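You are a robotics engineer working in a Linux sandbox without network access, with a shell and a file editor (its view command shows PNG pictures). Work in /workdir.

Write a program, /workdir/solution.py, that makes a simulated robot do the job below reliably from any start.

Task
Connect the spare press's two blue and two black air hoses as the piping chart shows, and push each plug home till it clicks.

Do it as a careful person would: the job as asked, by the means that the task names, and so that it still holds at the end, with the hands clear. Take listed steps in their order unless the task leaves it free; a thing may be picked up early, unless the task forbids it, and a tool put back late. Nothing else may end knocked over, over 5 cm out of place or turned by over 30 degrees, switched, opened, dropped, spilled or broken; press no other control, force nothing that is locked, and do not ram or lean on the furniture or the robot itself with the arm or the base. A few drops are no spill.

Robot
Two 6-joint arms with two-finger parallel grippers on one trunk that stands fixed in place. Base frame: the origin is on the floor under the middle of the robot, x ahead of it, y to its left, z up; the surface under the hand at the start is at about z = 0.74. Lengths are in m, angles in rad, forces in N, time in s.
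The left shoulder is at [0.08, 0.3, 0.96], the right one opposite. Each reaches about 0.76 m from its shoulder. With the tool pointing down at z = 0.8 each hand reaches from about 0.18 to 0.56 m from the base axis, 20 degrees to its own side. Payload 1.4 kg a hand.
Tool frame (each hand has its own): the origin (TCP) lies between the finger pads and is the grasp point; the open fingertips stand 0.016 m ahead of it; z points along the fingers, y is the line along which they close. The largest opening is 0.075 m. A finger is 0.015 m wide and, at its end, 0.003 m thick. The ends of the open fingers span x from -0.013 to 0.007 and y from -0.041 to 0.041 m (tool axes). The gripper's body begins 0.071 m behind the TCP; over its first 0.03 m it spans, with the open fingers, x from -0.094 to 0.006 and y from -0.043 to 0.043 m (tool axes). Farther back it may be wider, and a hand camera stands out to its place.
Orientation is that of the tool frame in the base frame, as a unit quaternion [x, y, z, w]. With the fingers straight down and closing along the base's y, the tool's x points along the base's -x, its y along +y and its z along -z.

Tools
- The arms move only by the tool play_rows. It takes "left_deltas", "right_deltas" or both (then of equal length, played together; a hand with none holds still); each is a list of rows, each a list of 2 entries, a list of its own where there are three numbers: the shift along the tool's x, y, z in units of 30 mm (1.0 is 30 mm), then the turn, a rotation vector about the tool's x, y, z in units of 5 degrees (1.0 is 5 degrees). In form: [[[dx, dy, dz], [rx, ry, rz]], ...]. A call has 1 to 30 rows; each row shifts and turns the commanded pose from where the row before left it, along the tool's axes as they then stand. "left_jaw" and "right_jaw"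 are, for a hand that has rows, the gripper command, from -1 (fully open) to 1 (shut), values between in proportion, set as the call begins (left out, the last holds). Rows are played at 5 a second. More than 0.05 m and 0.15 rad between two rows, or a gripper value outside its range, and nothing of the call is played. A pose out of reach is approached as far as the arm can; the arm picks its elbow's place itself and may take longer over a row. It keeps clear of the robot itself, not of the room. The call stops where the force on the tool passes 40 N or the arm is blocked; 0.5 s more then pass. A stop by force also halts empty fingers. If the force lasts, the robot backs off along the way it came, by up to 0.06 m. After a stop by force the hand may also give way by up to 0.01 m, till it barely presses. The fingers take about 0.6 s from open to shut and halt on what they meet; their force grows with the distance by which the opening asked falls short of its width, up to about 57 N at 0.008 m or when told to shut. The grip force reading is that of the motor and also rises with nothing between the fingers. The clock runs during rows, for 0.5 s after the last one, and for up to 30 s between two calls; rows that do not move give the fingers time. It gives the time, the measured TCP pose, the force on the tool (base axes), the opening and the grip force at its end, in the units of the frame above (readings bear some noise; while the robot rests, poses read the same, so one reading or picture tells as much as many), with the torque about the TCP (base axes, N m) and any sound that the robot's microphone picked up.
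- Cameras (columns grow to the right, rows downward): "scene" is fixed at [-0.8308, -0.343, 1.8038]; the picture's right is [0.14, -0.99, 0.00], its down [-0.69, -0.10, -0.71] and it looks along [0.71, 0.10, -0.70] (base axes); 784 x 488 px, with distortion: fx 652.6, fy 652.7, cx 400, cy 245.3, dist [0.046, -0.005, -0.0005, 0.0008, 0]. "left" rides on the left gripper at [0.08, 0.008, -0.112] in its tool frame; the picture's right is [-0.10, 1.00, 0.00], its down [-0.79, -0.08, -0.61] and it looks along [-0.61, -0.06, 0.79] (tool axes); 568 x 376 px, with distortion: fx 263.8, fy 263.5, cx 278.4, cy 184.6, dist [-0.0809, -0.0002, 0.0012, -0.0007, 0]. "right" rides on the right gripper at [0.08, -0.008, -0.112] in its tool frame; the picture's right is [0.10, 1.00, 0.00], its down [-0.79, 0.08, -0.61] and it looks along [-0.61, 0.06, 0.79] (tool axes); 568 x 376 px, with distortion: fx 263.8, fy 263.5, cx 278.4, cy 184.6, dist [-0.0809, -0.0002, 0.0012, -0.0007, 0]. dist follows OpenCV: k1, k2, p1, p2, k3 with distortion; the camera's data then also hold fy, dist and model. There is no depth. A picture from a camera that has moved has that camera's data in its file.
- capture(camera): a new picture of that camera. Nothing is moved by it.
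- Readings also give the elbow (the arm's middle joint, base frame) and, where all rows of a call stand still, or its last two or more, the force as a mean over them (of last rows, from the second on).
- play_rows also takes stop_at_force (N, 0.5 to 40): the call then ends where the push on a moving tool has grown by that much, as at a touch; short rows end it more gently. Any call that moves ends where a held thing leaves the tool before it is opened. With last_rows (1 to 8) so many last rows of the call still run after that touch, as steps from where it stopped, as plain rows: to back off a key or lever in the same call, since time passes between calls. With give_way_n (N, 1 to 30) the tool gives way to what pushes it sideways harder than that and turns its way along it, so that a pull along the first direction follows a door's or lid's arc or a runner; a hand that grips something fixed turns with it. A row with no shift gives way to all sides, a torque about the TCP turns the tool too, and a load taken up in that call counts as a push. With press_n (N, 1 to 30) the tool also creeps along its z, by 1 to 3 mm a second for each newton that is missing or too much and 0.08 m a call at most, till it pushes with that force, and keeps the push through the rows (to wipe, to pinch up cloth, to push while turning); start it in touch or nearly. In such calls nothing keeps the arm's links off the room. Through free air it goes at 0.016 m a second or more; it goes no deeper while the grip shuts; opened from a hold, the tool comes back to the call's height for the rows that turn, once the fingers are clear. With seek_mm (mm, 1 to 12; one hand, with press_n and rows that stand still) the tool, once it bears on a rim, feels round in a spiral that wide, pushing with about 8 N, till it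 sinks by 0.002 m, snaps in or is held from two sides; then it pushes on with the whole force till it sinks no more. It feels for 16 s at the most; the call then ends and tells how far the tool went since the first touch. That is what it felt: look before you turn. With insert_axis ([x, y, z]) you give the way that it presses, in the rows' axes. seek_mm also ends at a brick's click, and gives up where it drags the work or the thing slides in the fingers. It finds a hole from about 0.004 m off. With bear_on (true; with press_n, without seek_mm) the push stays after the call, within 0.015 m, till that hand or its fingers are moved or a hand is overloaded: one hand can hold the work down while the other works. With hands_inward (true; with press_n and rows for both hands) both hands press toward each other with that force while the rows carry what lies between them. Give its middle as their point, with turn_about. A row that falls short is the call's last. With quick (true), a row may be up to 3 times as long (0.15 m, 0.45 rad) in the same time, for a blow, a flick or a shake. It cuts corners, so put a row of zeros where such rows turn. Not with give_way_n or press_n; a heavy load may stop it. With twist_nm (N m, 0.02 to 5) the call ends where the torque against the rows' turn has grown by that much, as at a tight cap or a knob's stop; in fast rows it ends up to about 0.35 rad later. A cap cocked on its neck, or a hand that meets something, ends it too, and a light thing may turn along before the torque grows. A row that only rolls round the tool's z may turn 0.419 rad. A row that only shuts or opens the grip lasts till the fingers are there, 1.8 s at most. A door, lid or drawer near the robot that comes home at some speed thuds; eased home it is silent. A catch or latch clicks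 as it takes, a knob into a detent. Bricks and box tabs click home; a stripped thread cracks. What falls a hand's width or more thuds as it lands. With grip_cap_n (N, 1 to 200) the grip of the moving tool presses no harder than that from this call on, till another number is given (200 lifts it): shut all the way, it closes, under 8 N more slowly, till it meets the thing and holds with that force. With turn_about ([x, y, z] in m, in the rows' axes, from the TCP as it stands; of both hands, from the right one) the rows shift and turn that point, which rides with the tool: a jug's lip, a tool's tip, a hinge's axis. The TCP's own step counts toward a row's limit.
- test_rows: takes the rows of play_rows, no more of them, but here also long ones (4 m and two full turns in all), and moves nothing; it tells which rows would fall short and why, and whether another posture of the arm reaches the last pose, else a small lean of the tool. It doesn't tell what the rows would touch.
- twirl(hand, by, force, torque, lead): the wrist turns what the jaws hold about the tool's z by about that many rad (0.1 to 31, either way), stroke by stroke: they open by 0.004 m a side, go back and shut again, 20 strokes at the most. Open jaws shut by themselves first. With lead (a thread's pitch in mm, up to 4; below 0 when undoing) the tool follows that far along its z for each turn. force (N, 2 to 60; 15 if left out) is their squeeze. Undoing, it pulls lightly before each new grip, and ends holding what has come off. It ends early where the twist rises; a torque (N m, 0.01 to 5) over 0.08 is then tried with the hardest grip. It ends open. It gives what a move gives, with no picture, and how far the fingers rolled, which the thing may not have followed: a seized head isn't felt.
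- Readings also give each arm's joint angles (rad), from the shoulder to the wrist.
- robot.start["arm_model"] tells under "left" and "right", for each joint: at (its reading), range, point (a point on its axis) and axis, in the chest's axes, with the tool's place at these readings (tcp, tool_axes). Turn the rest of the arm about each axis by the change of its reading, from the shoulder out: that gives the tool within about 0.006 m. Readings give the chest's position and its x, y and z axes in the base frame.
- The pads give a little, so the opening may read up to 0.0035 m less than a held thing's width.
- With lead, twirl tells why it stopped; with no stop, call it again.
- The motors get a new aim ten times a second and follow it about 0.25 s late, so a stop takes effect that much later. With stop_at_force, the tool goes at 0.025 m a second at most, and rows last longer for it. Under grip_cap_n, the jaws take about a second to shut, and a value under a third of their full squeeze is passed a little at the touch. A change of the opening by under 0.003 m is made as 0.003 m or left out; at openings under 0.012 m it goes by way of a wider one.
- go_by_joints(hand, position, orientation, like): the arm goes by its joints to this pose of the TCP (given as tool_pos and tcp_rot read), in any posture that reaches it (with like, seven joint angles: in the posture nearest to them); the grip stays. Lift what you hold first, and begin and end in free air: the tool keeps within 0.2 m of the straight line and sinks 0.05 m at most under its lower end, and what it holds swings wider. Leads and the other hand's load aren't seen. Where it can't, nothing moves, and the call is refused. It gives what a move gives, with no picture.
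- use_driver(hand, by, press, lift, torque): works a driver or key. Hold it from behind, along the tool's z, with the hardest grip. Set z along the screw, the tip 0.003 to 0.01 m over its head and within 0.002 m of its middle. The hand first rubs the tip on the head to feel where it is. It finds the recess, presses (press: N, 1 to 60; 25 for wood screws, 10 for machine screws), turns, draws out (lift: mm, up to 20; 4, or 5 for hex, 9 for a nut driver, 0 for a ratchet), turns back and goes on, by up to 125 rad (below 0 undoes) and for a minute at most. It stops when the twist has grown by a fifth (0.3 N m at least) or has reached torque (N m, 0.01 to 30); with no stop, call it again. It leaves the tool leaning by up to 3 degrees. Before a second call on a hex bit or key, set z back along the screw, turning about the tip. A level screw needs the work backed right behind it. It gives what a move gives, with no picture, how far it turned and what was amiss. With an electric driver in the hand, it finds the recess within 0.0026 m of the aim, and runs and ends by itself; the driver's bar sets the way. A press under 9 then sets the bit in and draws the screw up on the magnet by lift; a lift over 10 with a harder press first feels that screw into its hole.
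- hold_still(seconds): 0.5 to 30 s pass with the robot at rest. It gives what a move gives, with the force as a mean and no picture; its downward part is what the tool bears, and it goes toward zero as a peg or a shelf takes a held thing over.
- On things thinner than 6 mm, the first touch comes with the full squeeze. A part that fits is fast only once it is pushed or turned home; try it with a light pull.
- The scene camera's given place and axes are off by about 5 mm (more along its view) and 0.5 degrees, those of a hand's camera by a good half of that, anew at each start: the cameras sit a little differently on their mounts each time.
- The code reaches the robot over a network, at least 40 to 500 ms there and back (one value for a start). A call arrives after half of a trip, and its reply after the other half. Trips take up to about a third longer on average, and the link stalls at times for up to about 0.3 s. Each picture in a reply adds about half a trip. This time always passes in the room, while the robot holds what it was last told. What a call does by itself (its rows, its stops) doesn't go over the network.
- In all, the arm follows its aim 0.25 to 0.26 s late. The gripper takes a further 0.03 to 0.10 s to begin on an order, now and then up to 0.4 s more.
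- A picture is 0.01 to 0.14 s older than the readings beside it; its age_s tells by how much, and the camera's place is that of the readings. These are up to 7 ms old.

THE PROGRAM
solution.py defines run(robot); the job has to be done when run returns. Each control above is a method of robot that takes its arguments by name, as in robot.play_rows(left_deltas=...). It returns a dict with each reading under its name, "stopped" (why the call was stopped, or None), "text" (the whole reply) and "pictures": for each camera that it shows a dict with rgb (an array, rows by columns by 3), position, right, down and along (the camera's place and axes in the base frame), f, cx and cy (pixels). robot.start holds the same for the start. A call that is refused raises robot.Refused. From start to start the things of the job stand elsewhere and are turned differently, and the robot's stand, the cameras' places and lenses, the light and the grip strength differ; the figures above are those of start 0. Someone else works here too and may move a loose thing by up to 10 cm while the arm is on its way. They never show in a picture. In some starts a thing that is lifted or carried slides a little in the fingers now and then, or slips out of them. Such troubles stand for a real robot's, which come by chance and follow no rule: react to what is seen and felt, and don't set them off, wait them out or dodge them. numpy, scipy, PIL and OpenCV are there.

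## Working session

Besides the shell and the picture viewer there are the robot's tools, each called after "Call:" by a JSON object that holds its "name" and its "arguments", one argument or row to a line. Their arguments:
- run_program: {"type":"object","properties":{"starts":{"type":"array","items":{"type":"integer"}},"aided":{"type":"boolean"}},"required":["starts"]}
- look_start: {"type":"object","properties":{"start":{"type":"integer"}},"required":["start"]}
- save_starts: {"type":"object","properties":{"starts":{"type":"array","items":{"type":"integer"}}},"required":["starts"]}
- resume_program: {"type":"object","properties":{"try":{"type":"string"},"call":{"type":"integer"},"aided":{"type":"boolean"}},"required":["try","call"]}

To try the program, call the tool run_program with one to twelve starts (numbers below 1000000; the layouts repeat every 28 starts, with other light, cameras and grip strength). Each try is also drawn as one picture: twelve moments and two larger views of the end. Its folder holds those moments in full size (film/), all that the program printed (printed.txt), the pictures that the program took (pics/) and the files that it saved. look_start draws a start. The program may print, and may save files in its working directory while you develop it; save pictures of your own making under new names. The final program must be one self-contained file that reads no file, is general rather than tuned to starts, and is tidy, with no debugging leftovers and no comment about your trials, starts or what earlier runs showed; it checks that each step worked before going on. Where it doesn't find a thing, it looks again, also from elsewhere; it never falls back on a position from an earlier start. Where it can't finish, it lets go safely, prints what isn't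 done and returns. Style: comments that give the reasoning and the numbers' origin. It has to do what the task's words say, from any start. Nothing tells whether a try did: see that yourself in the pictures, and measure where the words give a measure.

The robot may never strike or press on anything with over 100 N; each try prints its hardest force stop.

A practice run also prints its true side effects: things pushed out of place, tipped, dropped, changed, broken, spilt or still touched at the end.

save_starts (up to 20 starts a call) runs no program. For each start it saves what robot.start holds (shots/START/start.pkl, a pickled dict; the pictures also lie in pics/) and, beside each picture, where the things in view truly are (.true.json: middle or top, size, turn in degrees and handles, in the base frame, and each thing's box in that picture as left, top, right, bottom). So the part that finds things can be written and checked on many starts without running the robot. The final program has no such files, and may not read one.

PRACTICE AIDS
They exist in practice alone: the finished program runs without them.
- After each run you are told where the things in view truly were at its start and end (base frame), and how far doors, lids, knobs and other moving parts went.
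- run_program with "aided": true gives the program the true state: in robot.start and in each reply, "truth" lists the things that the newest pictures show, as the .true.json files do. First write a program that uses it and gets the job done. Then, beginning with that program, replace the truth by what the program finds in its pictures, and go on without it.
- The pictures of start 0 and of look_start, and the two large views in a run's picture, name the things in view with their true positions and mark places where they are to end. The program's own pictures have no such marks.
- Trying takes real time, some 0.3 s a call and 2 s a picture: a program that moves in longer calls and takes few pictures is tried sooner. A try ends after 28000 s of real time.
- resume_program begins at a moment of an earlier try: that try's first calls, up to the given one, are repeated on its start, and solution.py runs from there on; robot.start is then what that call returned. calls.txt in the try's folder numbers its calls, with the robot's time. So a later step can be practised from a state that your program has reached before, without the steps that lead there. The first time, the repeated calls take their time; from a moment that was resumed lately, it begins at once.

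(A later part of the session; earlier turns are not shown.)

```bash
cd /workdir; wc -l src/*.py; cat src/60_plan.py
```

```text
   163 src/10_kin.py
   172 src/20_cam.py
   139 src/30_press.py
   187 src/35_plug.py
   183 src/40_arm.py
   325 src/50_bench.py
   191 src/60_plan.py
   365 src/65_hands.py
   398 src/70_job.py
  2123 total


# ---------------------------------------------------------------- planning holds

HOME = 0.01  # how deep the nose goes into a port
SEAT_PITCHES = np.array([12, 6, 18, 24, 0]) * DEG  # the best first
HOVER = 0.06  # from so high above its grip the camera sees a plug clear of the fingers
PULL = 0.19  # how far a plug is drawn to bring its hose out from under the press
REGRIP = 3.0  # the cost of one more grip; a finger that has to land on another hose costs about 1.5


def grip_frame(place, heading, flip, pitch, roll=0.0):
    """The tool's frame round a lying plug, with the fingertips on the table. With flip, the hand faces its hose.

    The fingers hold well back, or their slanting edges would meet the fitting before the plug is home.
    """
    behind = 3 * MM - 0.01 * pitch if flip else 0.013 - 0.006 * max(pitch, 0)
    p = place - behind * level(np.asarray(heading))
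    p[..., 2] = TABLE + FINGERTIP * np.cos(pitch) + FINGER_BACK * np.abs(np.sin(pitch))
    return frame(attitude(heading + flip * np.pi, pitch, roll), p)


def usual_hold(flip, pitch):
    """A plug's frame in tool axes after such a grip."""
    place = np.array([0, 0, LYING_Z])
    return inverse(grip_frame(place, 0.0, flip, pitch)) @ frame(np.eye(3), place)


def drag_way(start, goal):
    """Tool frames from one grip on the table to another, just high enough to pass over hoses."""
    count = int(np.linalg.norm((goal - start)[:3, 3]) / 0.02) + 2
    way = np.array([between(start, goal, share) for share in np.linspace(0, 1, count)])
    way[:, :3, 3] = np.linspace(start[:3, 3], goal[:3, 3], count) + 0.025 * UP
    return way


def port_frame(port, depth):
    """A plug's frame in the press's, with its tip that far inside the port."""
    return frame(spin(2, np.pi / 2), mouth(port) + np.multiply.outer(np.asarray(depth) - TIP, [0, 1, 0]))


def shows_plug(shot, port, colour):
    """Whether the picture shows a plug of that colour home in the port; None if it doesn't show the place."""
    if shot.view is None:
        return None
    home, eye = port_frame(port, HOME), shot.view[:3, 3]
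    collar = apply(home, patch((-15, -12.5, -10), (-2.5, 0, 2.5))) + unit((eye - home[:3, 3]) * [1, 0, 1]) * 5 * MM
    uv = shot.project(collar, shot.view)
    if (not shot.shows(uv).all() or np.linalg.norm(eye - home[:3, 3]) > 0.42 or hidden_by(PRESS_BOXES, collar, eye, 2 * MM).any()
            or hidden_by(PLATFORM[None], apply(shot.pose @ inverse(shot.view), collar), shot.pose[:3, 3], 0.01).any()):
        return None
    # At an empty port neither figure passes 0.3.
    return sample(shot.maps[colour], uv).mean() > 0.3 and fit_plug(shot, colour, shot.view, home, PINCHED, (2, 1.5))[1] > 0.3


def seat_room(bench, hand, port, pitch):
    """The hand's clearance while it seats a plug; below 0 if it can't."""
    held = usual_hold(0, pitch)
    poses = bench.press @ port_frame(port, [-0.005, 0]) @ inverse(held)
    q = bench.arms[hand].angles(poses[-1])
    if joint_room(q) < 0.06:
        return -1
    aim = q + jacobian(hand, q, held[:3, 3]).T @ bench.press[:3, 1] * 22 / STIFFNESS
    return bench.clearance(hand, poses, 0.014, port).min() if joint_room(aim + [0, 0, 0.15, 0, 0, 0]) > 0.03 else -1


def seaters(bench, port):
    """The hands and pitches that can seat a plug in the port, each with a cost."""
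    ways = {}
    for hand in SIDE:
        # Far from the shoulder and across its line, the wrist gives more under the push.
        offset = apply(inverse(bench.press), arm_base(hand)) - mouth(port)
        awkward = 3 * max(np.hypot(*offset[:2]) - 0.42, 0) + 0.4 * abs(offset[0] / np.hypot(*offset[:2]))
        for i, pitch in enumerate(SEAT_PITCHES):
            room = seat_room(bench, hand, port, pitch)
            if room > 0.001:
                plug = bench.press @ port_frame(port, 0)
                blind = behind_platform(plug, plug @ inverse(usual_hold(0, pitch)) @ bench.arms[hand].mount)
                ways[hand, pitch] = awkward + 0.1 * i + tightness(room) + 0.7 * blind
    return ways


def tightness(room):
    """A cost for coming that near to a fixture. The platform's place is known to about 5 mm."""
    return np.where(room > 0.001, 1.5 * rescale(room, 0.016, 0) ** 2, np.inf)


def strain(q, slack):
    """A cost for joints that come within slack of their ends. Nearly stretched, the arm also sags and follows badly."""
    elbow = np.nan_to_num(q[..., 2])
    return np.where(elbow > 0.8, rescale(joint_room(q), slack, 0.05) + 2 * rescale(elbow, 1.2, 0.8), np.inf)


class Grip:
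    """A way to take a plug."""

    def __init__(self, plug, hand, flip, pitch, roll):
        self.plug, self.hand, self.flip, self.pitch, self.roll = plug, hand, flip, pitch, roll
        self.tilt = 0.0  # added to the pitch for a plug that doesn't lie level

    def frame(self, pose, aside=0.0):
        return grip_frame(apply(pose, (0, aside, 0)), heading_of(pose[:3, 0]), self.flip, self.pitch + self.tilt, self.roll)


def grips_for(bench, plug):
    """Every way to take the plug that keeps the hand clear, with its cost."""
    opening, aside = plug.faces[0] - plug.faces[1], np.mean(plug.faces)
    for hand in SIDE:
        for flip in (0, 1):
            grips = [Grip(plug, hand, flip, pitch, roll) for pitch in (*SEAT_PITCHES, -10 * DEG)
                     for roll in (0.0, -10 * DEG, 10 * DEG)]
            poses = np.array([grip.frame(plug.pose, aside) for grip in grips])
            room = np.minimum(*(bench.clearance(hand, shifted(poses, z * UP), opening) for z in (0, HOVER)))
            for grip, pose, cost in zip(grips, poses, tightness(room) + strain(bench.arms[hand].angles(poses), 0.25)):
                camera = pose @ bench.arms[hand].mount
                if np.isfinite(cost) and not behind_platform(plug.pose, shifted(camera, (HOVER - 0.01) * UP)):
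                    yield grip, (cost + 1.5 * plug.crowding + 3 * abs(grip.roll) + abs(grip.pitch - SEAT_PITCHES[0])
                                 + 3 * (1 - plug.score) + 0.7 * behind_platform(plug.pose, camera) + bench.failures(grip))


class Spots:
    """Places and headings at which a plug may be laid down, each with a cost.

    A hose is like two stiff legs, 0.2 m long, with a weak spring between them. Let down from above, it comes
    to lie as a V of about 70 degrees, with its other leg on the side to which it bends.
    """

    def __init__(self, bench, bend, anchor=None):
        self.bench, self.bend, self.anchor = bench, bend, anchor
        u, v, turn = (a.ravel() for a in np.meshgrid(np.arange(-0.52, 0.53, 0.04), np.arange(-0.28, 0.17, 0.04),
                                                     np.arange(-180, 180, 15) * DEG))
        frames = bench.press @ frame(spin(2, turn + np.pi / 2), np.c_[u, v, np.full(len(u), LYING_Z - TABLE)])
        mate = frame(spin(2, bend * 70 * DEG), (-0.13, bend * 0.19, 0))
        around, leg = patch((-35, 0, 35), (-30, 0, 30)), patch((-70, -115, -160, -205), (-15, 15))
        parts = [(around, 8, 8), (leg, 2, 5)]  # points, and the costs of finding a hose and of finding no room there
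        if bend and anchor is None:
            parts += [(apply(mate, 1.5 * around), 2, 10), (apply(mate, leg), 1.5, 5)]
        table = np.maximum(bench.ground['table'], 0.6 * (1 - bench.ground['seen']))
        filled = cv2.morphologyEx(table, cv2.MORPH_CLOSE, np.ones((9, 9)))  # as it would be without hoses
        hoses, off = np.minimum(6 * blur(rescale(filled - table, 0.15, 0.6), 8), 1), 1 - blur(filled, 4)
        cost = np.zeros(len(u))
        for points, crossing, lost in parts:
            X = points @ np.swapaxes(frames[:, :3, :3], 1, 2) + frames[:, None, :3, 3]
            cost += (crossing * hoses[cells_of(X)] + lost * np.maximum(off[cells_of(X)], rescale(bench.room(X), 0.03, 0))).mean(1)
            if anchor is None:  # it touches down farther back, and what hangs over the table's edge stays there
                cost += lost * off[cells_of(X - 0.08 * frames[:, None, :3, 0])].max(1)
        if anchor is not None:  # its bend has to stay about in front of that port
            bend_at = apply(bench.press, mouth(anchor) - [0, LEG, 0])
            cost += 40 * (np.linalg.norm(frames[:, :3, 3] - LEG * frames[:, :3, 0] - bend_at, axis=1) - 0.06).clip(0)
        keep = np.argsort(cost)[:2500]
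        self.frames, self.cost, self.u, self.v, self.turn = frames[keep], cost[keep], u[keep], v[keep], turn[keep]
        self.known = {}

    def reach(self, hand, flip, pitch, sway=0.0, back=0.0):
        """The cost of having the hand round a plug at each spot, or that far back on its hose, if it is turned by up to sway."""
        if (hand, flip, pitch, sway, back) not in self.known:
            costs, along = [], self.frames[:, :3, 0]
            for turn in {-sway, sway}:
                poses = grip_frame(self.frames[:, :3, 3] - back * along, heading_of(along) + turn, flip, pitch)
                costs.append(tightness(self.bench.clearance(hand, poses, 0.03) - 0.015)
                             + strain(self.bench.arms[hand].angles(poses), 0.4))
            self.known[hand, flip, pitch, sway, back] = np.max(costs, axis=0)
        return self.known[hand, flip, pitch, sway, back]

    def staging(self, port):
        """The cost of each spot as the one from which a plug is taken to the port."""
        side = np.sign(PORT_U[port])
        hands = {hand for hand, _ in seaters(self.bench, port)} or set(SIDE)
        cost = self.cost + np.min([self.reach(hand, 0, SEAT_PITCHES[0], 25 * DEG) for hand in hands], axis=0)
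        if self.anchor is not None:
            return cost
        cost = cost + 0.4 * np.abs(self.turn) + 3 * np.abs(self.v + 0.06) + 3 * np.abs(side * self.u - 0.34)
        return np.where((side * self.u > 0.23) & (np.abs(self.turn) < 61 * DEG), cost, np.inf)

    def best(self, grip, port):
        """Where to lay a plug held so, on its way to the port: a frame, and the cost with all further grips."""
        final, here = self.staging(port), self.reach(grip.hand, grip.flip, grip.pitch, 0, grip.plug.back)
        # Failing a staging spot, any spot will do from which another grip reaches one.
        onward = [self.cost + self.reach(hand, flip, SEAT_PITCHES[0], 25 * DEG) + REGRIP
                  + (self.reach(hand, flip, SEAT_PITCHES[0]) + final).min() for hand in SIDE for flip in (0, 1)]
        total, held = here + np.min([final, *onward], axis=0), self.frames @ frame(np.eye(3), (-grip.plug.back, 0, 0))
        if self.anchor is not None:
            span = np.linalg.norm(held[:, :3, 3] - apply(self.bench.press, mouth(self.anchor)), axis=1)
            total[span > 0.03 + 0.85 * grip.plug.slack] = np.inf
            if grip.plug.back:
                order = np.argsort(total)
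                total[order[40:]] = np.inf
                for i in order[:40]:
                    way = drag_way(grip.frame(grip.plug.pose), grip.frame(held[i]))
                    total[i] += tightness(self.bench.clearance(grip.hand, way, 0.006).min())
        return held[total.argmin()], total.min() + REGRIP
```

```bash
cd /workdir; cat src/70_job.py
```

```text
# ---------------------------------------------------------------- the job

MOST_SETBACKS, MOST_MOVES, MOST_PULLS = 24, 24, 4  # a job without trouble takes 2 to 6 moves
MOST_SHIFT = 0.04  # the press may be moved by 5 cm, and seating the plugs may add a little


def viewpoint(hand, place, height=0.96, turn=0.0, pitch=0.0):
    """A tool frame from which the camera has the place on the table above the fingers in its picture."""
    x, y = place[:2] - arm_base(hand)[:2]
    return from_polar(hand, np.array([np.clip(np.arctan2(y, x), -2.3, 2.3), np.clip(np.hypot(x, y) - 0.02, 0.24, 0.43),
                                      height, turn, pitch, 0.0]))


class Job:
    def __init__(self, robot):
        self.bench = Bench(robot)
        self.last_end = {}  # for each colour, the end of the press toward which a hose was moved last
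        self.moves = dict.fromkeys(PORT_U, 0)  # how often a plug has been laid ready for each port
        self.calibrated, self.pulls = False, 0
        self.setbacks = dict.fromkeys(COLOURS, 0)
        self.stale = None  # the points of the table that want a new look; None for all

    def calibrate_cameras(self):
        for arm in self.bench.arms.values():
            arm.mount, _ = fit_mount(arm.look(), arm.given_mount)

    def find_press(self):
        bench = self.bench
        for bearing in (None, -30, 40, 0, 75, -55):
            for hand, arm in bench.arms.items():
                if bearing is not None:
                    bench.use(hand)
                    bench.travel(arm, from_polar(hand, np.array([bearing * DEG * SIDE[hand], 0.25, 0.99, 0, 0, 0])), 0.02)
                if bench.look(arm, search=True).view is not None:
                    return
        raise Setback('the press is nowhere to be seen')

    def calibrate_arms(self):
        bench = self.bench
        for hand in sorted(SIDE, key=lambda hand: np.linalg.norm(bench.place[:2] - arm_base(hand)[:2])):
            if np.linalg.norm(bench.place[:2] - arm_base(hand)[:2]) < 0.62:
                arm = bench.use(hand)
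                for u, height, turn, pitch in ((-0.1, 0.95, 0, 0), (0, 0.92, 30, 10), (0.1, 0.95, 0, 0), (0, 0.92, -30, 0)):
                    bench.travel(arm, viewpoint(hand, apply(bench.press, (u, -0.03, 0)), height, turn * DEG, pitch * DEG), 0.02)
                    bench.look(arm, search=True)
        bench.chart = bench.press

    def zone(self, us, vs):
        """Points that cover that part of the table, in the press's frame."""
        u, v = np.meshgrid(np.arange(min(us), max(us) + MM, 0.025), np.arange(min(vs), max(vs) + MM, 0.025))
        X = apply(self.bench.press, np.c_[u.ravel(), v.ravel(), np.full(u.size, LYING_Z - TABLE)])
        return X[self.bench.room(X) > 0]

    def scan(self, X):
        """Looks at the points from above, each time from where most of the rest shows."""
        bench, views = self.bench, []
        if not len(X):
            return
        for hand, arm in bench.arms.items():
            poses = from_polar(hand, np.array([(SIDE[hand] * bearing * DEG, distance, 0.96, turn * DEG, 0, 0) for bearing in range(-60, 136, 15)
                                               for distance in (0.23, 0.3, 0.37, 0.44) for turn in (-60, 0, 60)]))
            for pose in poses[(bench.clearance(hand, poses, 0.02) > 0.04) & (poses[:, 1, 3] * SIDE[hand] > -0.05)]:
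                camera = pose @ arm.mount
                # A plug has to show as a whole.
                shown = np.linalg.norm(X - camera[:3, 3], axis=1) < 0.45
                for d in patch((-20, 20), (-20, 20)):
                    shown &= bench.in_sight(arm.shot, X + d, camera)
                views.append((arm, pose, shown))
        rest = np.ones(len(X), bool)
        while True:
            arm, pose, shown = max(views, key=lambda view: (view[2] & rest).mean() / (1 + np.linalg.norm(view[0].pose[:3, 3] - view[1][:3, 3])))
            if (shown & rest).mean() <= 0.015:
                return
            bench.travel(bench.use(arm.hand), pose, 0.02)
            bench.look(arm)
            rest &= ~shown

    def choose(self, plugs, port, direct, anchor):
        """The best way to bring one of the plugs nearer to the port: a grip, and where to lay it, or None to seat it."""
        bench, options, grips = self.bench, [], []
        ways, side = seaters(bench, port) if direct else {}, np.sign(PORT_U[port])
        for plug in plugs:
            path, bend = bench.trace(plug)
            # Once this plug is seated, the other has to lie beyond the press's end, where the hand has room.
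            # It does if the hose bends that way and is drawn in from there. Each move in vain makes that count less.
            u, v, _ = apply(inverse(bench.press), path[-1]) - mouth(port) + [0, LEG, 0]
            fuss = 0 if anchor else np.clip(9 - 1.5 * self.moves[port], 0, 6)
            inward, inside = fuss * (bend == side), fuss * rescale(np.arctan2(side * u, v), 42 * DEG, 24 * DEG)
            if not any(np.linalg.norm(other.place - path[-1]) < 0.04 for other in bench.loose if other.colour == plug.colour):
                inside = fuss  # the other plug is out of sight
            # A plug that is turned far while its hose stays lying throws a loop in it.
            coiled = fuss * rescale(np.arccos(unit(plug.pose[:3, 0]) @ bench.press[:3, 1]), 75 * DEG, 105 * DEG)
            for grip, cost in grips_for(bench, plug):
                grips.append((cost + 0.5 * inward, grip, bend))
                if (grip.hand, grip.pitch) in ways and not grip.flip and not grip.roll:
                    options.append((cost + ways[grip.hand, grip.pitch] + max(inward, inside, coiled), grip, None))
        if min((cost for cost, _, _ in grips), default=np.inf) > 2 * REGRIP:
            hoses = [bench.trace(plug) for plug in plugs]
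            if anchor and not plugs:  # the loose end is out of sight, so the hose is followed from its port
                seated = bench.press @ port_frame(anchor, HOME)
                seated[2, 3] = LYING_Z
                hoses = [(bench.trace(Stretch(COLOUR_OF[port], seated, 0, 0))[0][::-1], 0)]
            grips += [(cost + REGRIP + 20 * (HOSE_LENGTH - stretch.slack), grip, bend) for path, bend in hoses
                      for stretch in bench.stretches(COLOUR_OF[port], path) for grip, cost in grips_for(bench, stretch)]
        if min((cost for cost, _, _ in options), default=np.inf) > REGRIP:
            best = {(grip.hand, grip.flip, bend): (cost, grip) for cost, grip, bend in sorted(grips, key=lambda item: -item[0])}
            spots = {bend: Spots(bench, bend, anchor) for _, _, bend in best}
            for (_, _, bend), (cost, grip) in best.items():
                spot, more = spots[bend].best(grip, port)
                options.append((cost + more, grip, spot))
        if not options or not np.isfinite(min(option[0] for option in options)):
            raise Setback('no plug can be taken')
        return min(options, key=lambda option: option[0])[1:]

    def bring(self, plugs, port, direct=False, anchor=None):
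        """Moves one of the plugs toward the port, and with direct into it, if that suits. anchor holds its other end."""
        bench = self.bench
        grip, spot = self.choose(plugs, port, direct, anchor)
        handling, before = Handling(bench, grip), grip.plug.place
        try:
            if grip.plug.back:
                handling.pinch()
            else:
                handling.take(spot is None)
            if spot is None:
                handling.seat(port)
            else:
                self.moves[port] += 1
                if anchor and grip.plug.back:
                    handling.drag(spot)
                else:
                    handling.lay(spot, anchor is None)
        except Setback:
            bench.failed.append(grip)
            handling.give_up(anchor)
            raise
        X = self.zone((-0.56, 0.56), (-0.4, 0.16))
        after = apply(bench.press, mouth(port)) if spot is None else spot[:3, 3]
        self.stale = X[(np.linalg.norm(X - before, axis=1) < 0.17) | (np.linalg.norm(X - after, axis=1) < 0.3)]

    def free_hose(self):
        """Pulls at a hose that runs under the press. Returns False if there is none."""
        bench, options = self.bench, []
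        for plug in bench.loose:
            u, v, _ = apply(inverse(bench.press), bench.trace(plug)[0]).T
            under = (np.abs(u) < PLATE_U) & (np.abs(v) < PLATE_V)
            if not under.any():
                continue
            side, i = np.sign(u[0]), under.argmax()
            # It is pulled along the press's length, since across that the press would ride along on the hose.
            # Once most of it is out, only the corner is left on it.
            if side * u[0] < PLATE_U + PULL:
                pulls = [(0, (side * (PLATE_U + 0.07), v[under].max() - 0.025), PULL)]
            else:
                pulls = [(slant, (u[i], v[i]) + (0.008 * i - 0.02) * np.array([side * np.cos(slant), -np.sin(slant)]), 0.1)
                         for slant in np.array([35, 50, 65]) * DEG]
            for slant, place, length in pulls:
                start = bench.press @ frame(spin(2, np.arccos(side) - side * slant), (*place, LYING_Z - TABLE))
                for grip, cost in grips_for(bench, plug):
                    poses = shifted(grip.frame(start), np.outer((0, length), start[:3, 0]) + 0.025 * UP)
                    ends = tightness(bench.clearance(grip.hand, poses, 0.014)) + strain(bench.arms[grip.hand].angles(poses), 0.3)
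                    # The outer leg comes first: drawn across it, the inner one would jam.
                    options.append((cost + ends.max() - 60 * (side * u[i] + v[i]) - slant, grip, start, length))
        cost, grip, start, length = min(options, key=lambda option: option[0], default=(np.inf, None, None, None))
        if cost == np.inf:
            return False
        self.pulls += 1
        handling = Handling(bench, grip)
        try:
            handling.take()
            handling.draw_out(start, length)
        except Setback:
            bench.failed.append(grip)
            handling.give_up(None)
            raise
        bench.doubt_press(0.005)
        X = self.zone((-0.56, 0.56), (-0.4, 0.16))
        self.scan(X[np.linalg.norm(X - start[:3, 3], axis=1) < 0.27])
        return True

    def room_wanted(self):
        """How far each end of the press should go back for the hand to fit between the ports and the platform."""
        bench, start = self.bench, self.bench.place
        ports = [port for port in PORT_U if port not in bench.plugged]
        best = -np.inf, None
        for left, right in sorted(np.ndindex(9, 9), key=lambda steps: sum(steps) + max(steps)):
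            left, right = 0.006 * left, 0.006 * right
            moved = bench.chart @ frame(spin(2, (right - left) / 0.36), (0, (left + right) / 2, 0))
            if left + right > 2 * MOST_SHIFT:
                continue
            bench.place = np.r_[moved[:2, 3], heading_of(moved[:3, 0])]
            room = min(max(seat_room(bench, hand, port, SEAT_PITCHES[1]) for hand in SIDE) for port in ports)
            best = max(best, (room, (left, right)))
            if room > 0.011:
                break
        bench.place = start
        return best[1]

    def shove(self, port, distance):
        """Slides one end of the press back, with the side of the shut fingers against that port's fitting."""
        bench, way, options = self.bench, self.bench.press[:3, 1], []
        for hand in SIDE:
            for facing in (1, -1):
                point = np.array([-3, 4.5 * facing, 6]) * MM
                for pitch in (0.0, 12 * DEG, -8 * DEG):
                    R = attitude(heading_of(facing * bench.press[:3, 0]), pitch)
                    line = frame(R, apply(bench.press, mouth(port)) - R @ point)
                    q = bench.arms[hand].angles(shifted(line, distance * way))
                    room = bench.clearance(hand, shifted(line, np.outer([-0.012], way)), SHUT, port)[0]
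                    if room > 0.002 and joint_room(q) > 0:
                        aim = q + jacobian(hand, q, point).T @ way * 24 / STIFFNESS
                        options.append((min(room, 0.012) * 40 + min(joint_room(aim), 0.4) - abs(pitch), hand, line, point))
        if not options:
            raise Setback('the press cannot be reached')
        _, hand, line, point = max(options, key=lambda option: option[0])
        arm, near = bench.use(hand), -0.009 * way
        bench.travel(arm, shifted(line, near + 0.06 * UP), SHUT)
        before = bench.press
        bench.look(arm)
        line = bench.press @ inverse(before) @ line
        arm.follow([shifted(line, near + z * UP) for z in (0.03, 0.012)], 0.012)
        arm.settle(shifted(line, near), 1.5 * MM)
        arm.follow([line], 0.012, free=False)
        for force in (4, 9):
            arm.push(line, point, force * way)
        start = last = way @ apply(arm.pose, point)
        for _ in range(30):  # the force eases off as the press moves, or it would run on
            arm.push(line, point, force * way)
            now = way @ apply(arm.pose, point)
            moved = now - start - 0.25 * MM * (force - 9)  # so much the arm gives, unread
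            if moved > distance - 5 * MM or force > 26:
                break
            force, last = force + 1.2 - 0.16 * (now - last) / MM - 0.6 * (moved > 3 * MM), now
        arm.relax()
        arm.follow([shifted(arm.pose, -0.012 * way), shifted(arm.pose, -0.012 * way + 0.05 * UP)], 0.012, free=False)
        bench.press_slid(port, max(moved, 0))
        self.stale = self.zone((-0.3, 0.3), (-0.1, 0.16))
        self.look_at_press(arm, PORT_U[port] / 2)

    def look_at_press(self, arm, u=0.0):
        bench = self.bench
        for turn in (0, 30, -30):
            bench.travel(arm, viewpoint(arm.hand, apply(bench.press, (u, -0.03, 0)), 0.95, turn * DEG), 0.02)
            if bench.look(arm, search=True).view is not None:
                return
        raise Setback('the press is out of sight')

    def make_room(self):
        bench, wanted = self.bench, np.array(self.room_wanted())
        for _ in range(8):
            now = inverse(bench.chart) @ bench.press
            short = wanted - apply(now, [(-0.18, 0, 0), (0.18, 0, 0)])[:, 1]
            room = min(max(seat_room(bench, hand, port, SEAT_PITCHES[1]) for hand in SIDE) for port in PORT_U)
            spare = MOST_SHIFT - np.linalg.norm(now[:2, 3])
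            if room > 0.009 or short.max() < 0.003 or spare < 0.004:
                return
            self.shove(('LEFT A', 'RIGHT A')[short.argmax()], min(short.max() + 0.004, 0.03, spare / 0.5))

    def across(self, plug):
        return apply(inverse(self.bench.press), plug.place)[0]

    def separate(self, colour, plugs):
        """Works toward having one hose of the colour at each end of the press. Returns False if that is so.

        There is then no doubt which plugs belong together, and no hose has to be dragged past the ports.
        """
        ports = {np.sign(PORT_U[outer]): outer for kind, outer, _ in HOSES if kind == colour}
        ends = {side: [plug for plug in plugs if side * self.across(plug) > 0] for side in ports}
        full = max(ports, key=lambda side: (len(ends[side]), side != self.last_end.get(colour)))
        many, few = ends[full], ends[-full]
        gap, a, b = min(((np.linalg.norm(a.place - b.place), a, b) for a in many for b in few),
                        key=lambda pair: pair[0], default=(np.inf, None, None))
        if not few:
            chosen, end = many, -full
        elif len(many) > 2:
            chosen, end = few + [min(many, key=lambda plug: np.linalg.norm(plug.bend - b.bend))], -full
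        elif gap < (0.2 if len(plugs) == 4 else 0.3):
            chosen, end = ([a], full) if abs(self.across(a)) < abs(self.across(b)) else (few, -full)
        else:
            return False
        self.last_end[colour] = end
        self.bring(chosen, ports[end])
        return True

    def step(self, colour):
        """Does the next thing that is wanted for the hoses of that colour."""
        bench = self.bench
        plugs = [plug for plug in bench.loose if plug.colour == colour]
        hoses = [ports for kind, *ports in HOSES if kind == colour and not bench.plugged.issuperset(ports)]
        # A hose that is begun comes first, and then the one that was moved last, as it lies on top.
        ports = min(hoses, key=lambda ports: (bench.plugged.isdisjoint(ports), np.sign(PORT_U[ports[0]]) != self.last_end.get(colour)))
        # The outer port comes first, so that the other plug trails on the open table beyond the press's end.
        port, other = sorted(ports, key=lambda port: port in bench.plugged)
        if other in bench.plugged:
            bend = apply(bench.press, mouth(other) - [0, LEG, 0])
            mates = [plug for plug in plugs if len(hoses) == 1 or np.linalg.norm(plug.bend - bend) < 0.24
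                     or self.across(plug) * np.sign(PORT_U[other]) > 0.1]
            self.bring(sorted(mates, key=lambda plug: np.linalg.norm(plug.bend - bend))[:1], port, True, other)
        elif len(hoses) == 1:
            self.bring(plugs, port, True)
        elif not self.separate(colour, plugs):
            self.bring([plug for plug in plugs if self.across(plug) * PORT_U[port] > 0], port, True)

    def inspect(self):
        """Looks the ports over, and takes up again any that twice shows empty and never plugged."""
        bench, empty = self.bench, dict.fromkeys(self.bench.plugged, 0)
        for arm in bench.arms.values():
            arm.pops = 0
        for u, turn in ((-0.09, 0), (0.09, 0), (-0.14, 30), (0.14, -30), (0, 0)):
            if not empty:
                return
            place = apply(bench.press, (u, -0.06, 0))
            arm = bench.use(min(SIDE, key=lambda hand: np.linalg.norm(place - arm_base(hand))))
            bench.travel(arm, viewpoint(arm.hand, place, 0.95, turn * DEG), 0.02)
            shot = bench.look(arm)
            for port in list(empty):
                verdict = shows_plug(shot, port, COLOUR_OF[port])
                empty[port] += verdict is not None
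                if verdict:
                    del empty[port]
        bench.plugged -= {port for port, count in empty.items() if count > 1}

    def survey(self, colour):
        """Looks again where things may have moved, and after a setback all over, farther out too if a plug is missing."""
        bench = self.bench
        if self.stale is not None:
            self.scan(self.stale)
            return
        self.scan(self.zone((-0.52, 0.52), (-0.36, 0.12)))
        if sum(plug.colour == colour for plug in bench.loose) < bench.unplugged(colour):
            X = self.zone((-0.66, 0.66), (-0.52, 0.24))
            u, v, _ = apply(inverse(bench.press), X).T
            table = np.maximum(bench.ground['table'], 1 - bench.ground['seen'])
            self.scan(X[((np.abs(u) > 0.52) | (np.abs(v + 0.12) > 0.24)) & (blur(table, 8)[cells_of(X)] > 0.5)])

    def prepare(self):
        if not self.calibrated:
            self.calibrate_cameras()
            self.find_press()
            self.calibrate_arms()
            self.calibrated = True
        self.scan(self.zone((-0.52, 0.52), (-0.36, 0.12)))
        while self.pulls < MOST_PULLS and self.free_hose():
            pass
        self.stale = []
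        self.make_room()

    def rank(self, colour):
        """Which colour comes first. One that gives trouble waits.

        Black does, as its ports lie between the blue ones. But the blue hose on the right spans so far that it hangs
        free: laid over the black ones, it would stay caught on the platform's corner, if that is near.
        """
        u, v, _ = apply(inverse(self.bench.press), (PLATFORM[1, 0], PLATFORM[0, 1], 0))
        return self.setbacks[colour] // 5, colour != ('blue' if 0 < u < 0.25 and v > -0.25 else 'black')

    def work(self):
        """Goes on from a fresh look after each setback, till the job is done or there is no hope of it."""
        bench, prepared = self.bench, False
        while sum(self.setbacks.values()) < MOST_SETBACKS and sum(self.moves.values()) < MOST_MOVES:
            wanted, colour = {COLOUR_OF[port] for port in PORT_U if port not in bench.plugged}, COLOURS[0]
            try:
                if not prepared:
                    self.prepare()
                    prepared = True
                colour = min(wanted or COLOURS, key=self.rank)
                if any(arm.pops for arm in bench.arms.values()):
                    self.inspect()
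                    raise Setback('a plug was heard to pop out')
                if wanted:
                    self.survey(colour)
                    self.step(colour)
                else:
                    self.inspect()
                    if len(bench.plugged) == len(PORT_U):
                        return
                    raise Setback('a plug has come out')
            except Setback as why:
                print(f'Setback: {why}')
                self.setbacks[colour] += 1
                self.stale = None

    def finish(self):
        for arm in self.bench.arms.values():
            try:
                self.bench.park(arm)
            except Setback as why:
                print(f'The {arm.hand} arm could not be parked: {why}')
        missing = [f'{colour} plug in port {port}' for port, colour in COLOUR_OF.items() if port not in self.bench.plugged]
        print('Not done: ' + ', '.join(missing) if missing else 'All eight plugs have clicked home.')


def run(robot):
    job = Job(robot)
    job.work()
    job.finish()
```

```bash
cd /workdir; cat src/65_hands.py
```

```text
# ---------------------------------------------------------------- handling a plug

HIGH_Z, LOW_Z = 1.03, 0.84  # at the first a hose hangs clear of the table, at the second it trails on it
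ROCKING = np.array([0, 1, 2, 3, 2, 1, 0, -1, -2, -3, -2, -1, 0]) / 3  # up and down once, in 2.6 s
LOOKS_FARTHER = 2.3 * MM  # than it is: light and blur make a held plug look thin


class Handling:
    """One hand's dealings with one plug."""

    def __init__(self, bench, grip):
        self.bench, self.grip, self.colour = bench, grip, grip.plug.colour
        self.arm = bench.use(grip.hand)
        self.marks = None  # how the held plug showed when it was taken
        self.seen = np.eye(4)  # the press as the last picture had it, relative to the running estimate
        self.blind = False  # whether the platform hides the port

    def sight(self, known, within):
        """Looks for the plug again. Returns it with its frame fitted finely, and whether it showed."""
        shot = self.bench.look(self.arm)
        close = [plug for plug in self.bench.loose if plug.colour == self.colour and plug.pose[:3, 0] @ known.pose[:3, 0] > 0.7
                 and np.linalg.norm(plug.place - known.place) < within and plug.shot is shot]
        if not close and behind_platform(known.pose, shot.pose):
            return known, True
        plug = min(close, key=lambda plug: np.linalg.norm(plug.place - known.place), default=known)
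        pose, found = fit_plug(shot, self.colour, shot.pose, plug.pose, LYING, (4, 3, 2, 1.5) if close else (9, 6, 4, 3, 2, 1.5))
        if found > 0.4:
            plug.pose = pose
        return plug, bool(close) or found > 0.4

    def touch_down(self, goal):
        """Lowers the hand in small steps till it no longer follows. Returns whether it has met something."""
        arm = self.arm
        for height in np.arange(4, -22, -3.5) * MM:
            for down in (0, 2.5, 5):  # friction alone may hold it up against a few newtons
                before = arm.pose[2, 3]
                arm.follow([shifted(goal, height * UP)], 0.012, free=False, down=down)
                if before - arm.pose[2, 3] > (1.2 + 0.3 * bool(down)) * MM or arm.pose[2, 3] < goal[2, 3] + height + 2.5 * MM:
                    break
            else:
                arm.follow([shifted(goal, (height + MM) * UP)], 0.012, free=False)
                return True
        return False

    def take(self, to_seat=False):
        bench, arm, grip = self.bench, self.arm, self.grip
        plug = grip.plug
        bench.travel(arm, shifted(grip.frame(plug.pose), HOVER * UP), 0.03)
        plug, showed = self.sight(plug, 0.035)
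        if not showed:
            raise Setback('the plug is not where it was')
        grip.plug = plug
        opening, aside = plug.faces[0] - plug.faces[1], np.mean(plug.faces)
        goal = grip.frame(plug.pose, aside)
        if bench.clearance(arm.hand, goal[None], opening)[0] < MM:
            raise Setback('there is no room for the hand')
        arm.follow([shifted(goal, 0.045 * UP), shifted(goal, 0.024 * UP)], 0.015, opening)
        plug, _ = self.sight(plug, 0.015)
        for attempt in range(4):
            if attempt:
                arm.follow([shifted(arm.pose, 0.016 * UP)], 0.012)
            goal = grip.frame(plug.pose, aside)
            arm.settle(shifted(goal, 0.016 * UP), 1.2 * MM)
            arm.follow([shifted(goal, 0.008 * UP)], 0.012, free=False)
            if not self.touch_down(goal):
                raise Setback('the fingers find no table')
            if bench.room(arm.pose[:3, 3] - 0.01 * UP) > 0.012:
                bench.touched_table(arm, grip.plug.crowding < 0.25)
            plug, _ = self.sight(plug, 0.015)
            if to_seat:  # an arched hose lifts the plug's tail, and the hand has no room to make up for that at the port
                for grip.tilt in np.clip(np.arcsin(plug.pose[2, 0]), -12 * DEG - grip.pitch, 0) * np.array([1, 0.5, 0]):
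                    if bench.clearance(arm.hand, grip.frame(plug.pose, aside)[None], opening)[0] > 2 * MM:
                        break
            miss = untwist(inverse(arm.pose) @ grip.frame(plug.pose, aside))
            if abs(miss[3]) < 2.5 * MM and abs(miss[4]) < 4 * MM and abs(miss[2]) < 10 * DEG and abs(miss[1]) < 6 * DEG:
                break
        bench.forget_hose(plug)
        # The plug lies on what the fingertips rest on, which may be other hoses.
        ray = unit(plug.place - (arm.pose @ arm.mount)[:3, 3])
        guess = inverse(arm.pose) @ shifted(plug.pose, ray / ray[2] * (lowest_tip(arm.pose, arm.opening) - TABLE))
        arm.grip(SHUT)
        # The pads centre the plug and turn it along themselves.
        along = unit(guess[:3, 0] * [1, 0, 1])
        across = np.array([0, np.sign(guess[1, 1]), 0])
        arm.held = frame(np.c_[along, across, np.cross(along, across)], guess[:3, 3] * [1, 0, 1])
        if not self.holds:
            raise Setback('the fingers hold no plug, or more than one')
        arm.follow([shifted(arm.pose, z * UP) for z in (0.015, 0.04)], 0.012)
        if behind_platform(arm.pose @ arm.held, arm.pose @ arm.mount):
            arm.follow([shifted(arm.pose, 0.04 * UP)], 0.012)
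        shot = arm.look()  # out of the hand's deep shadow
        arm.held, found = fit_plug(shot, self.colour, arm.mount, arm.held, PINCHED)
        if found < 0.35:
            raise Setback('the plug does not show in the fingers')
        # Among other hoses it may have lain higher or lower than the fingertips told. Its size in the picture
        # tells its distance only roughly, but shows a gross error.
        by_size = fit_plug(shot, self.colour, arm.mount, arm.held, UNSURE)[0]
        farther = self.ray @ (by_size - arm.held)[:3, 3] - LOOKS_FARTHER
        if abs(farther) > (3.5 if grip.plug.crowding > 0.6 else 7) * MM:
            arm.held = shifted(arm.held, farther * self.ray)
        self.note_hold(shot)

    def pinch(self):
        """Takes the hose itself, where its plug is out of the fingers' reach."""
        bench, arm, grip = self.bench, self.arm, self.grip
        pose, offsets = grip.plug.pose, np.arange(-16, 17)
        bench.travel(arm, shifted(grip.frame(pose), HOVER * UP), 0.026)
        for height in (0.03, 0.012):
            shot = arm.look()
            across = apply(pose, patch(range(-20, 1, 4), offsets) - 3 * MM * UP)
            shown = sample(shot.maps[self.colour], shot.project(across)).reshape(-1, len(offsets)).mean(0)
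            shown = ndimage.uniform_filter1d(shown, 5)
            if shown.max() < 0.25:
                raise Setback('the hose is not where it was')
            pose = pose @ frame(np.eye(3), (0, offsets[np.argmax(shown - 0.02 * np.abs(offsets))] * MM, 0))
            arm.settle(shifted(grip.frame(pose), height * UP), 2 * MM)
        self.touch_down(grip.frame(pose))
        arm.grip(SHUT)
        arm.held = usual_hold(grip.flip, grip.pitch)
        if not self.holds:
            raise Setback('the fingers hold no hose, or more than one')

    @property
    def holds(self):
        """Whether the fingers stand as far apart as one plug or one hose is thick, less what the pads give."""
        return 0.002 < self.arm.opening < 0.0085 if self.grip.plug.back else 0.0095 < self.arm.opening < 0.016

    @property
    def ray(self):
        """From the camera toward the held plug, in tool axes."""
        return unit((self.arm.held - self.arm.mount)[:3, 3])

    @property
    def tip(self):
        return apply(self.arm.held, (TIP, 0, 0))

    @property
    def covers_nose(self):
        """Whether the fingers would meet the fitting, which reaches 3.7 mm above the axis where they lie."""
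        edge = apply(inverse(self.arm.held), FINGER[:4, [2, 1, 0]] * [1, 0, 1])
        return np.interp(3.7 * MM, edge[:, 2], edge[:, 0]) > TIP - HOME - 0.5 * MM

    def note_hold(self, shot):
        self.marks = landmarks(shot, self.colour, inverse(self.arm.held) @ self.arm.mount)

    def check_hold(self, shot):
        """Allows for it if the plug has slid in the fingers.

        What lies behind it may mimic one of its edges, so the collar and both flanks have to agree.
        """
        arm = self.arm
        if not self.holds:
            raise Setback('the plug has slipped out')
        if not behind_platform(arm.pose @ arm.held, arm.pose @ arm.mount):
            ahead, *wider = landmarks(shot, self.colour, inverse(arm.held) @ arm.mount) - self.marks
            if abs(ahead) > 1.2 and (-np.sign(ahead) * np.array(wider) > 0.4).all():
                along = unit(np.cross(np.cross(self.ray, arm.held[:3, 0]), self.ray))
                arm.held = shifted(arm.held, along * ahead / shot.focal[1] * np.linalg.norm((arm.held - arm.mount)[:3, 3]))

    def release(self):
        arm = self.arm
        arm.relax()
        arm.grip(max(arm.opening, 0.012) + 0.011)
        arm.held = None
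        arm.follow([shifted(arm.pose, z * UP) for z in (0.01, 0.025, 0.05)], 0.015, free=False)

    def lay(self, spot, high=True):
        """Lays the hose down with the plug at that frame, drawing it in so that the rest trails behind."""
        bench, arm = self.bench, self.arm
        goal = self.grip.frame(spot)
        runs = shifted(goal, np.array([-back * spot[:3, 0] + z * UP for back, z in ((0.1, 0.17), (0.09, 0.09), (0.06, 0.04), (0.02, 0.02))]))
        for _ in range(5):  # a shorter run, where the hand has no room for all of it
            tight = bench.clearance(arm.hand, runs, 0.014) < 0.012
            runs[:, :2, 3] += 0.4 * tight.any() * (goal[:2, 3] - runs[:, :2, 3])
        bench.travel(arm, runs[0], None, HIGH_Z if high else LOW_Z, 0.03 if high else 0.11, 0.03)
        if not self.holds:
            raise Setback('the plug has slipped out')
        arm.follow([*runs[1:], shifted(goal, 0.01 * UP)], 0.015)
        self.touch_down(goal)
        self.release()

    def drag(self, spot):
        """Draws a pinched hose, whose other end is seated, to that frame on a low and straight way, or till it is taut."""
        arm = self.arm
        for pose in drag_way(arm.pose, self.grip.frame(spot)):
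            arm.follow([pose], 0.012, free=False)
            if np.linalg.norm((pose - arm.pose)[:3, 3]) > 0.025:  # about 4 N
                break
        arm.relax()
        self.touch_down(shifted(arm.pose, (self.grip.frame(spot) - arm.pose)[2, 3] * UP))
        self.release()

    def draw_out(self, start, length):
        """Takes the plug to that frame, pulls it that far straight on with as much force as it takes, and lets go."""
        arm, way, force = self.arm, start[:3, 0], 4
        line = shifted(self.grip.frame(start), 0.025 * UP)
        arm.follow([between(arm.pose, line, share) for share in (0.3, 0.6, 1)], 0.015, free=False)
        last = 0
        for _ in range(40):
            stopped = arm.push(line, self.tip, force * way)
            now = way @ (apply(arm.pose, self.tip) - apply(line, self.tip))
            if now > length or force > 23 or stopped or not self.holds:
                break
            force, last = max(force + 2 - 0.2 * (now - last) / MM, 4), now
        arm.relax()
        self.touch_down(shifted(line, now * way - 0.025 * UP))
        self.release()

    def depth(self, port, free=True, search=False):
        """The held plug's tip relative to the port's mouth, and the press's frame.

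        That is the one of a new picture, or, where the platform hides too much, of the last that showed it.
        """
        bench, arm = self.bench, self.arm
        self.blind = behind_platform(bench.press @ port_frame(port, 0), arm.pose @ arm.mount)
        if search or not self.blind:
            shot = bench.look(arm, search)
            if free:  # at the port, its ring spoils the plug's outline
                self.check_hold(shot)
            if shot.view is not None:
                self.seen = inverse(bench.press) @ arm.pose @ arm.mount @ inverse(shot.view)
            elif search or behind_platform(bench.press @ port_frame('4' if PORT_U[port] > 0 else '1', 0), shot.pose):
                self.blind = True
            else:
                raise Setback('the press is not where it was')
        press = bench.press @ self.seen
        return apply(inverse(press) @ arm.pose, self.tip) - mouth(port), press

    def line_at(self, port, press):
        """The tool's frame with the tip in the port's mouth, and the way in."""
        return press @ port_frame(port, 0) @ inverse(self.arm.held), press[:3, 1]

    def line_up(self, port, offset):
        """Brings the tip before the port by sight. Returns the tool's frame for the first touch, and the way in."""
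        arm = self.arm
        for depth, within in ((-0.005, 1.5 * MM), (-0.004, 0.7 * MM), (-0.003, 0.7 * MM), (-0.003, 1 * MM)):
            tip, press = self.depth(port, depth == -0.005)
            line, way = self.line_at(port, shifted(press, press[:3, :3] @ offset))
            if np.hypot(*(tip - offset)[::2]) < within and tip[1] > -0.0065 and depth > -0.005:
                break
            if self.covers_nose or self.bench.clearance(arm.hand, line[None], 0.014, port)[0] < -5 * MM:
                raise Setback('the plug sits badly in the fingers')
            arm.settle(shifted(line, depth * way), 0.5 * MM, self.tip, 3)
        return line, way

    def feed(self, line, way):
        """Moves along the line till the plug meets something. Returns how far its tip then is beside the line.

        A push through free air would swing the tip upward.
        """
        arm = self.arm
        for depth in np.arange(-1, 14, 2) * MM:
            goal = shifted(line, depth * way)
            arm.follow([goal], 0.012, free=False)
            miss = apply(goal, self.tip) - apply(arm.pose, self.tip)
            if way @ miss > 2.8 * MM or np.linalg.norm(np.cross(way, miss)) > 3 * MM:
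                break
        return np.linalg.norm(np.cross(way, miss))

    def rocking(self, port, angle):
        """Nods up and down by that angle, as far as the hand has room."""
        arm, nods = self.arm, ROCKING * angle
        room = self.bench.clearance(arm.hand, nodded(arm.pose, self.tip, self.bench.press[:3, 1], nods), 0.014, port)
        return nods[room > min(room[0], 0) - 2 * MM]

    def press_home(self, port, snaps, height):
        """Pushes ever harder till the plug snaps in. height is that of its tip while it is straight in the bore.

        A straight plug takes 16 to 18 N, and one cocked by 4 degrees more than the press stands at its ends.
        Its tilt is not known that well, so it is rocked up and down through the straight.
        """
        arm, force, lift, slides = self.arm, 15.0, -0.8, 0
        tip, press = self.depth(port, False)
        for angle in np.array([4.5, 4.5, 6, 7.5, 9, 9]) * DEG:
            if slides == 2 or abs(tip[0]) > 7 * MM or abs(tip[2]) > 10 * MM:
                return
            # A hand that sinks or rides up cocks the plug in the fingers, so that is countered.
            lift = np.clip(lift - 0.6 * (tip[2] - height) / MM, -4, 3)
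            (line, way), start = self.line_at(port, shifted(press, height * UP)), apply(arm.pose, self.tip)
            arm.push(line, self.tip, force * way + lift * UP, self.rocking(port, angle))
            slid = way @ (apply(arm.pose, self.tip) - start) - (arm.snaps > snaps) * HOME / 2
            if slid > 5 * MM:
                self.bench.press_slid(port, slid)
            if arm.snaps > snaps:
                return
            before, (tip, press) = apply(press, mouth(port)), self.depth(port, False)
            moved = way @ (apply(press, mouth(port)) - before) > 4 * MM
            force, slides = force + 1.15 * (not moved), slides + moved

    def before_port(self, port, press, height):
        """The tool's frame with the tip that high above the port and 12 mm before it, or as far as there is room."""
        gaps = np.arange(12 * MM, 4.5 * MM - height / 2, -MM)
        poses = shifted(press @ port_frame(port, -gaps) @ inverse(self.arm.held), height * UP)
        return poses[self.bench.clearance(self.arm.hand, poses, 0.014, port).clip(max=0.009).argmax()]

    def approach(self, port):
        """Brings the plug down in front of the port, looking on the way."""
        bench, arm = self.bench, self.arm
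        for _ in range(3):
            bench.travel(arm, self.before_port(port, bench.press, 0.05), None, LOW_Z, 0.11, 0.025)
            _, press = self.depth(port, search=True)
            if arm.shot.view is not None and np.linalg.norm((self.before_port(port, press, 0.05) - arm.pose)[:3, 3]) < 0.025:
                break
        else:
            raise Setback('the port is not where it was')
        for height in (0.025, 0.0):
            arm.follow([self.before_port(port, press, z) for z in (height + 0.012, height)], 0.012)
            if height:
                _, press = self.depth(port)

    def seat(self, port):
        bench, arm = self.bench, self.arm
        self.approach(port)
        snaps = arm.snaps
        for offset in np.array([(0, 0, 0), (0, 0, 0), (0, 0, -2.5), (0, 0, 2.5), (2, 0, 0), (-2, 0, 0)]) * MM:
            line, way = self.line_up(port, offset)
            tips, entered = [], False
            try:
                if self.feed(line, way) < 3 * MM:
                    entered = True
                    for force, nods in ((4, (0,)), (11, self.rocking(port, 2.5 * DEG))):
                        arm.push(line, self.tip, force * way, nods)
                        tips.append(self.depth(port, False)[0])
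                    # In the bore it gains 1.6 to 4 mm between these pushes, on the rim 0.6 mm at most.
                    # The joints' readings add what the arm bends.
                    entered = tips[1][1] - tips[0][1] > (3 if self.blind else 1.3) * MM
                if entered:
                    self.press_home(port, snaps, np.clip(tips[0][2], -1.5 * MM, 1.5 * MM))
            except Setback as why:
                print(why)
            if arm.snaps > snaps:
                bench.plugged.add(port)
                self.release()
                return
            arm.relax()
            for _ in range(1 + entered):
                arm.follow([shifted(arm.pose, -0.007 * way)], 0.012, free=False)
            if entered:
                break  # the plug has turned in the fingers, so it is gripped anew
            if tips:  # it stood on the port's rim, which tells how far from the camera the tip really is
                ray = unit(self.tip - arm.mount[:3, 3])
                arm.held = shifted(arm.held, ray * np.clip(-tips[0][1] / (way @ arm.pose[:3, :3] @ ray), -0.01, 0.01))
                if not behind_platform(arm.pose @ arm.held, arm.pose @ arm.mount):
                    self.note_hold(arm.look())
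        raise Setback(f'the plug does not go into port {port}')

    def give_up(self, anchor):
        """After a setback: lays down a plug that is still held, where it can be taken again, and lifts the hand."""
        bench, arm, grip = self.bench, self.arm, self.grip
        arm.relax()
        if arm.held is not None and self.holds and arm.pose[2, 3] > TABLE + 0.03:
            spots = Spots(bench, 0, anchor)
            cost = spots.cost + spots.reach(grip.hand, grip.flip, grip.pitch, 15 * DEG)
            cost = cost + 6 * np.linalg.norm(spots.frames[:, :3, 3] - grip.plug.place, axis=1)
            cost = cost + np.abs(wrap(heading_of(spots.frames[:, :3, 0]) - heading_of(grip.plug.pose[:3, 0])))
            for spot in spots.frames[np.argsort(cost)[[0, 10, 40]]]:
                try:
                    return self.lay(spot, False)
                except Setback:
                    if not self.holds:
                        break
        if arm.held is not None or arm.pose[2, 3] < TRAVEL_Z:
            self.release()
```

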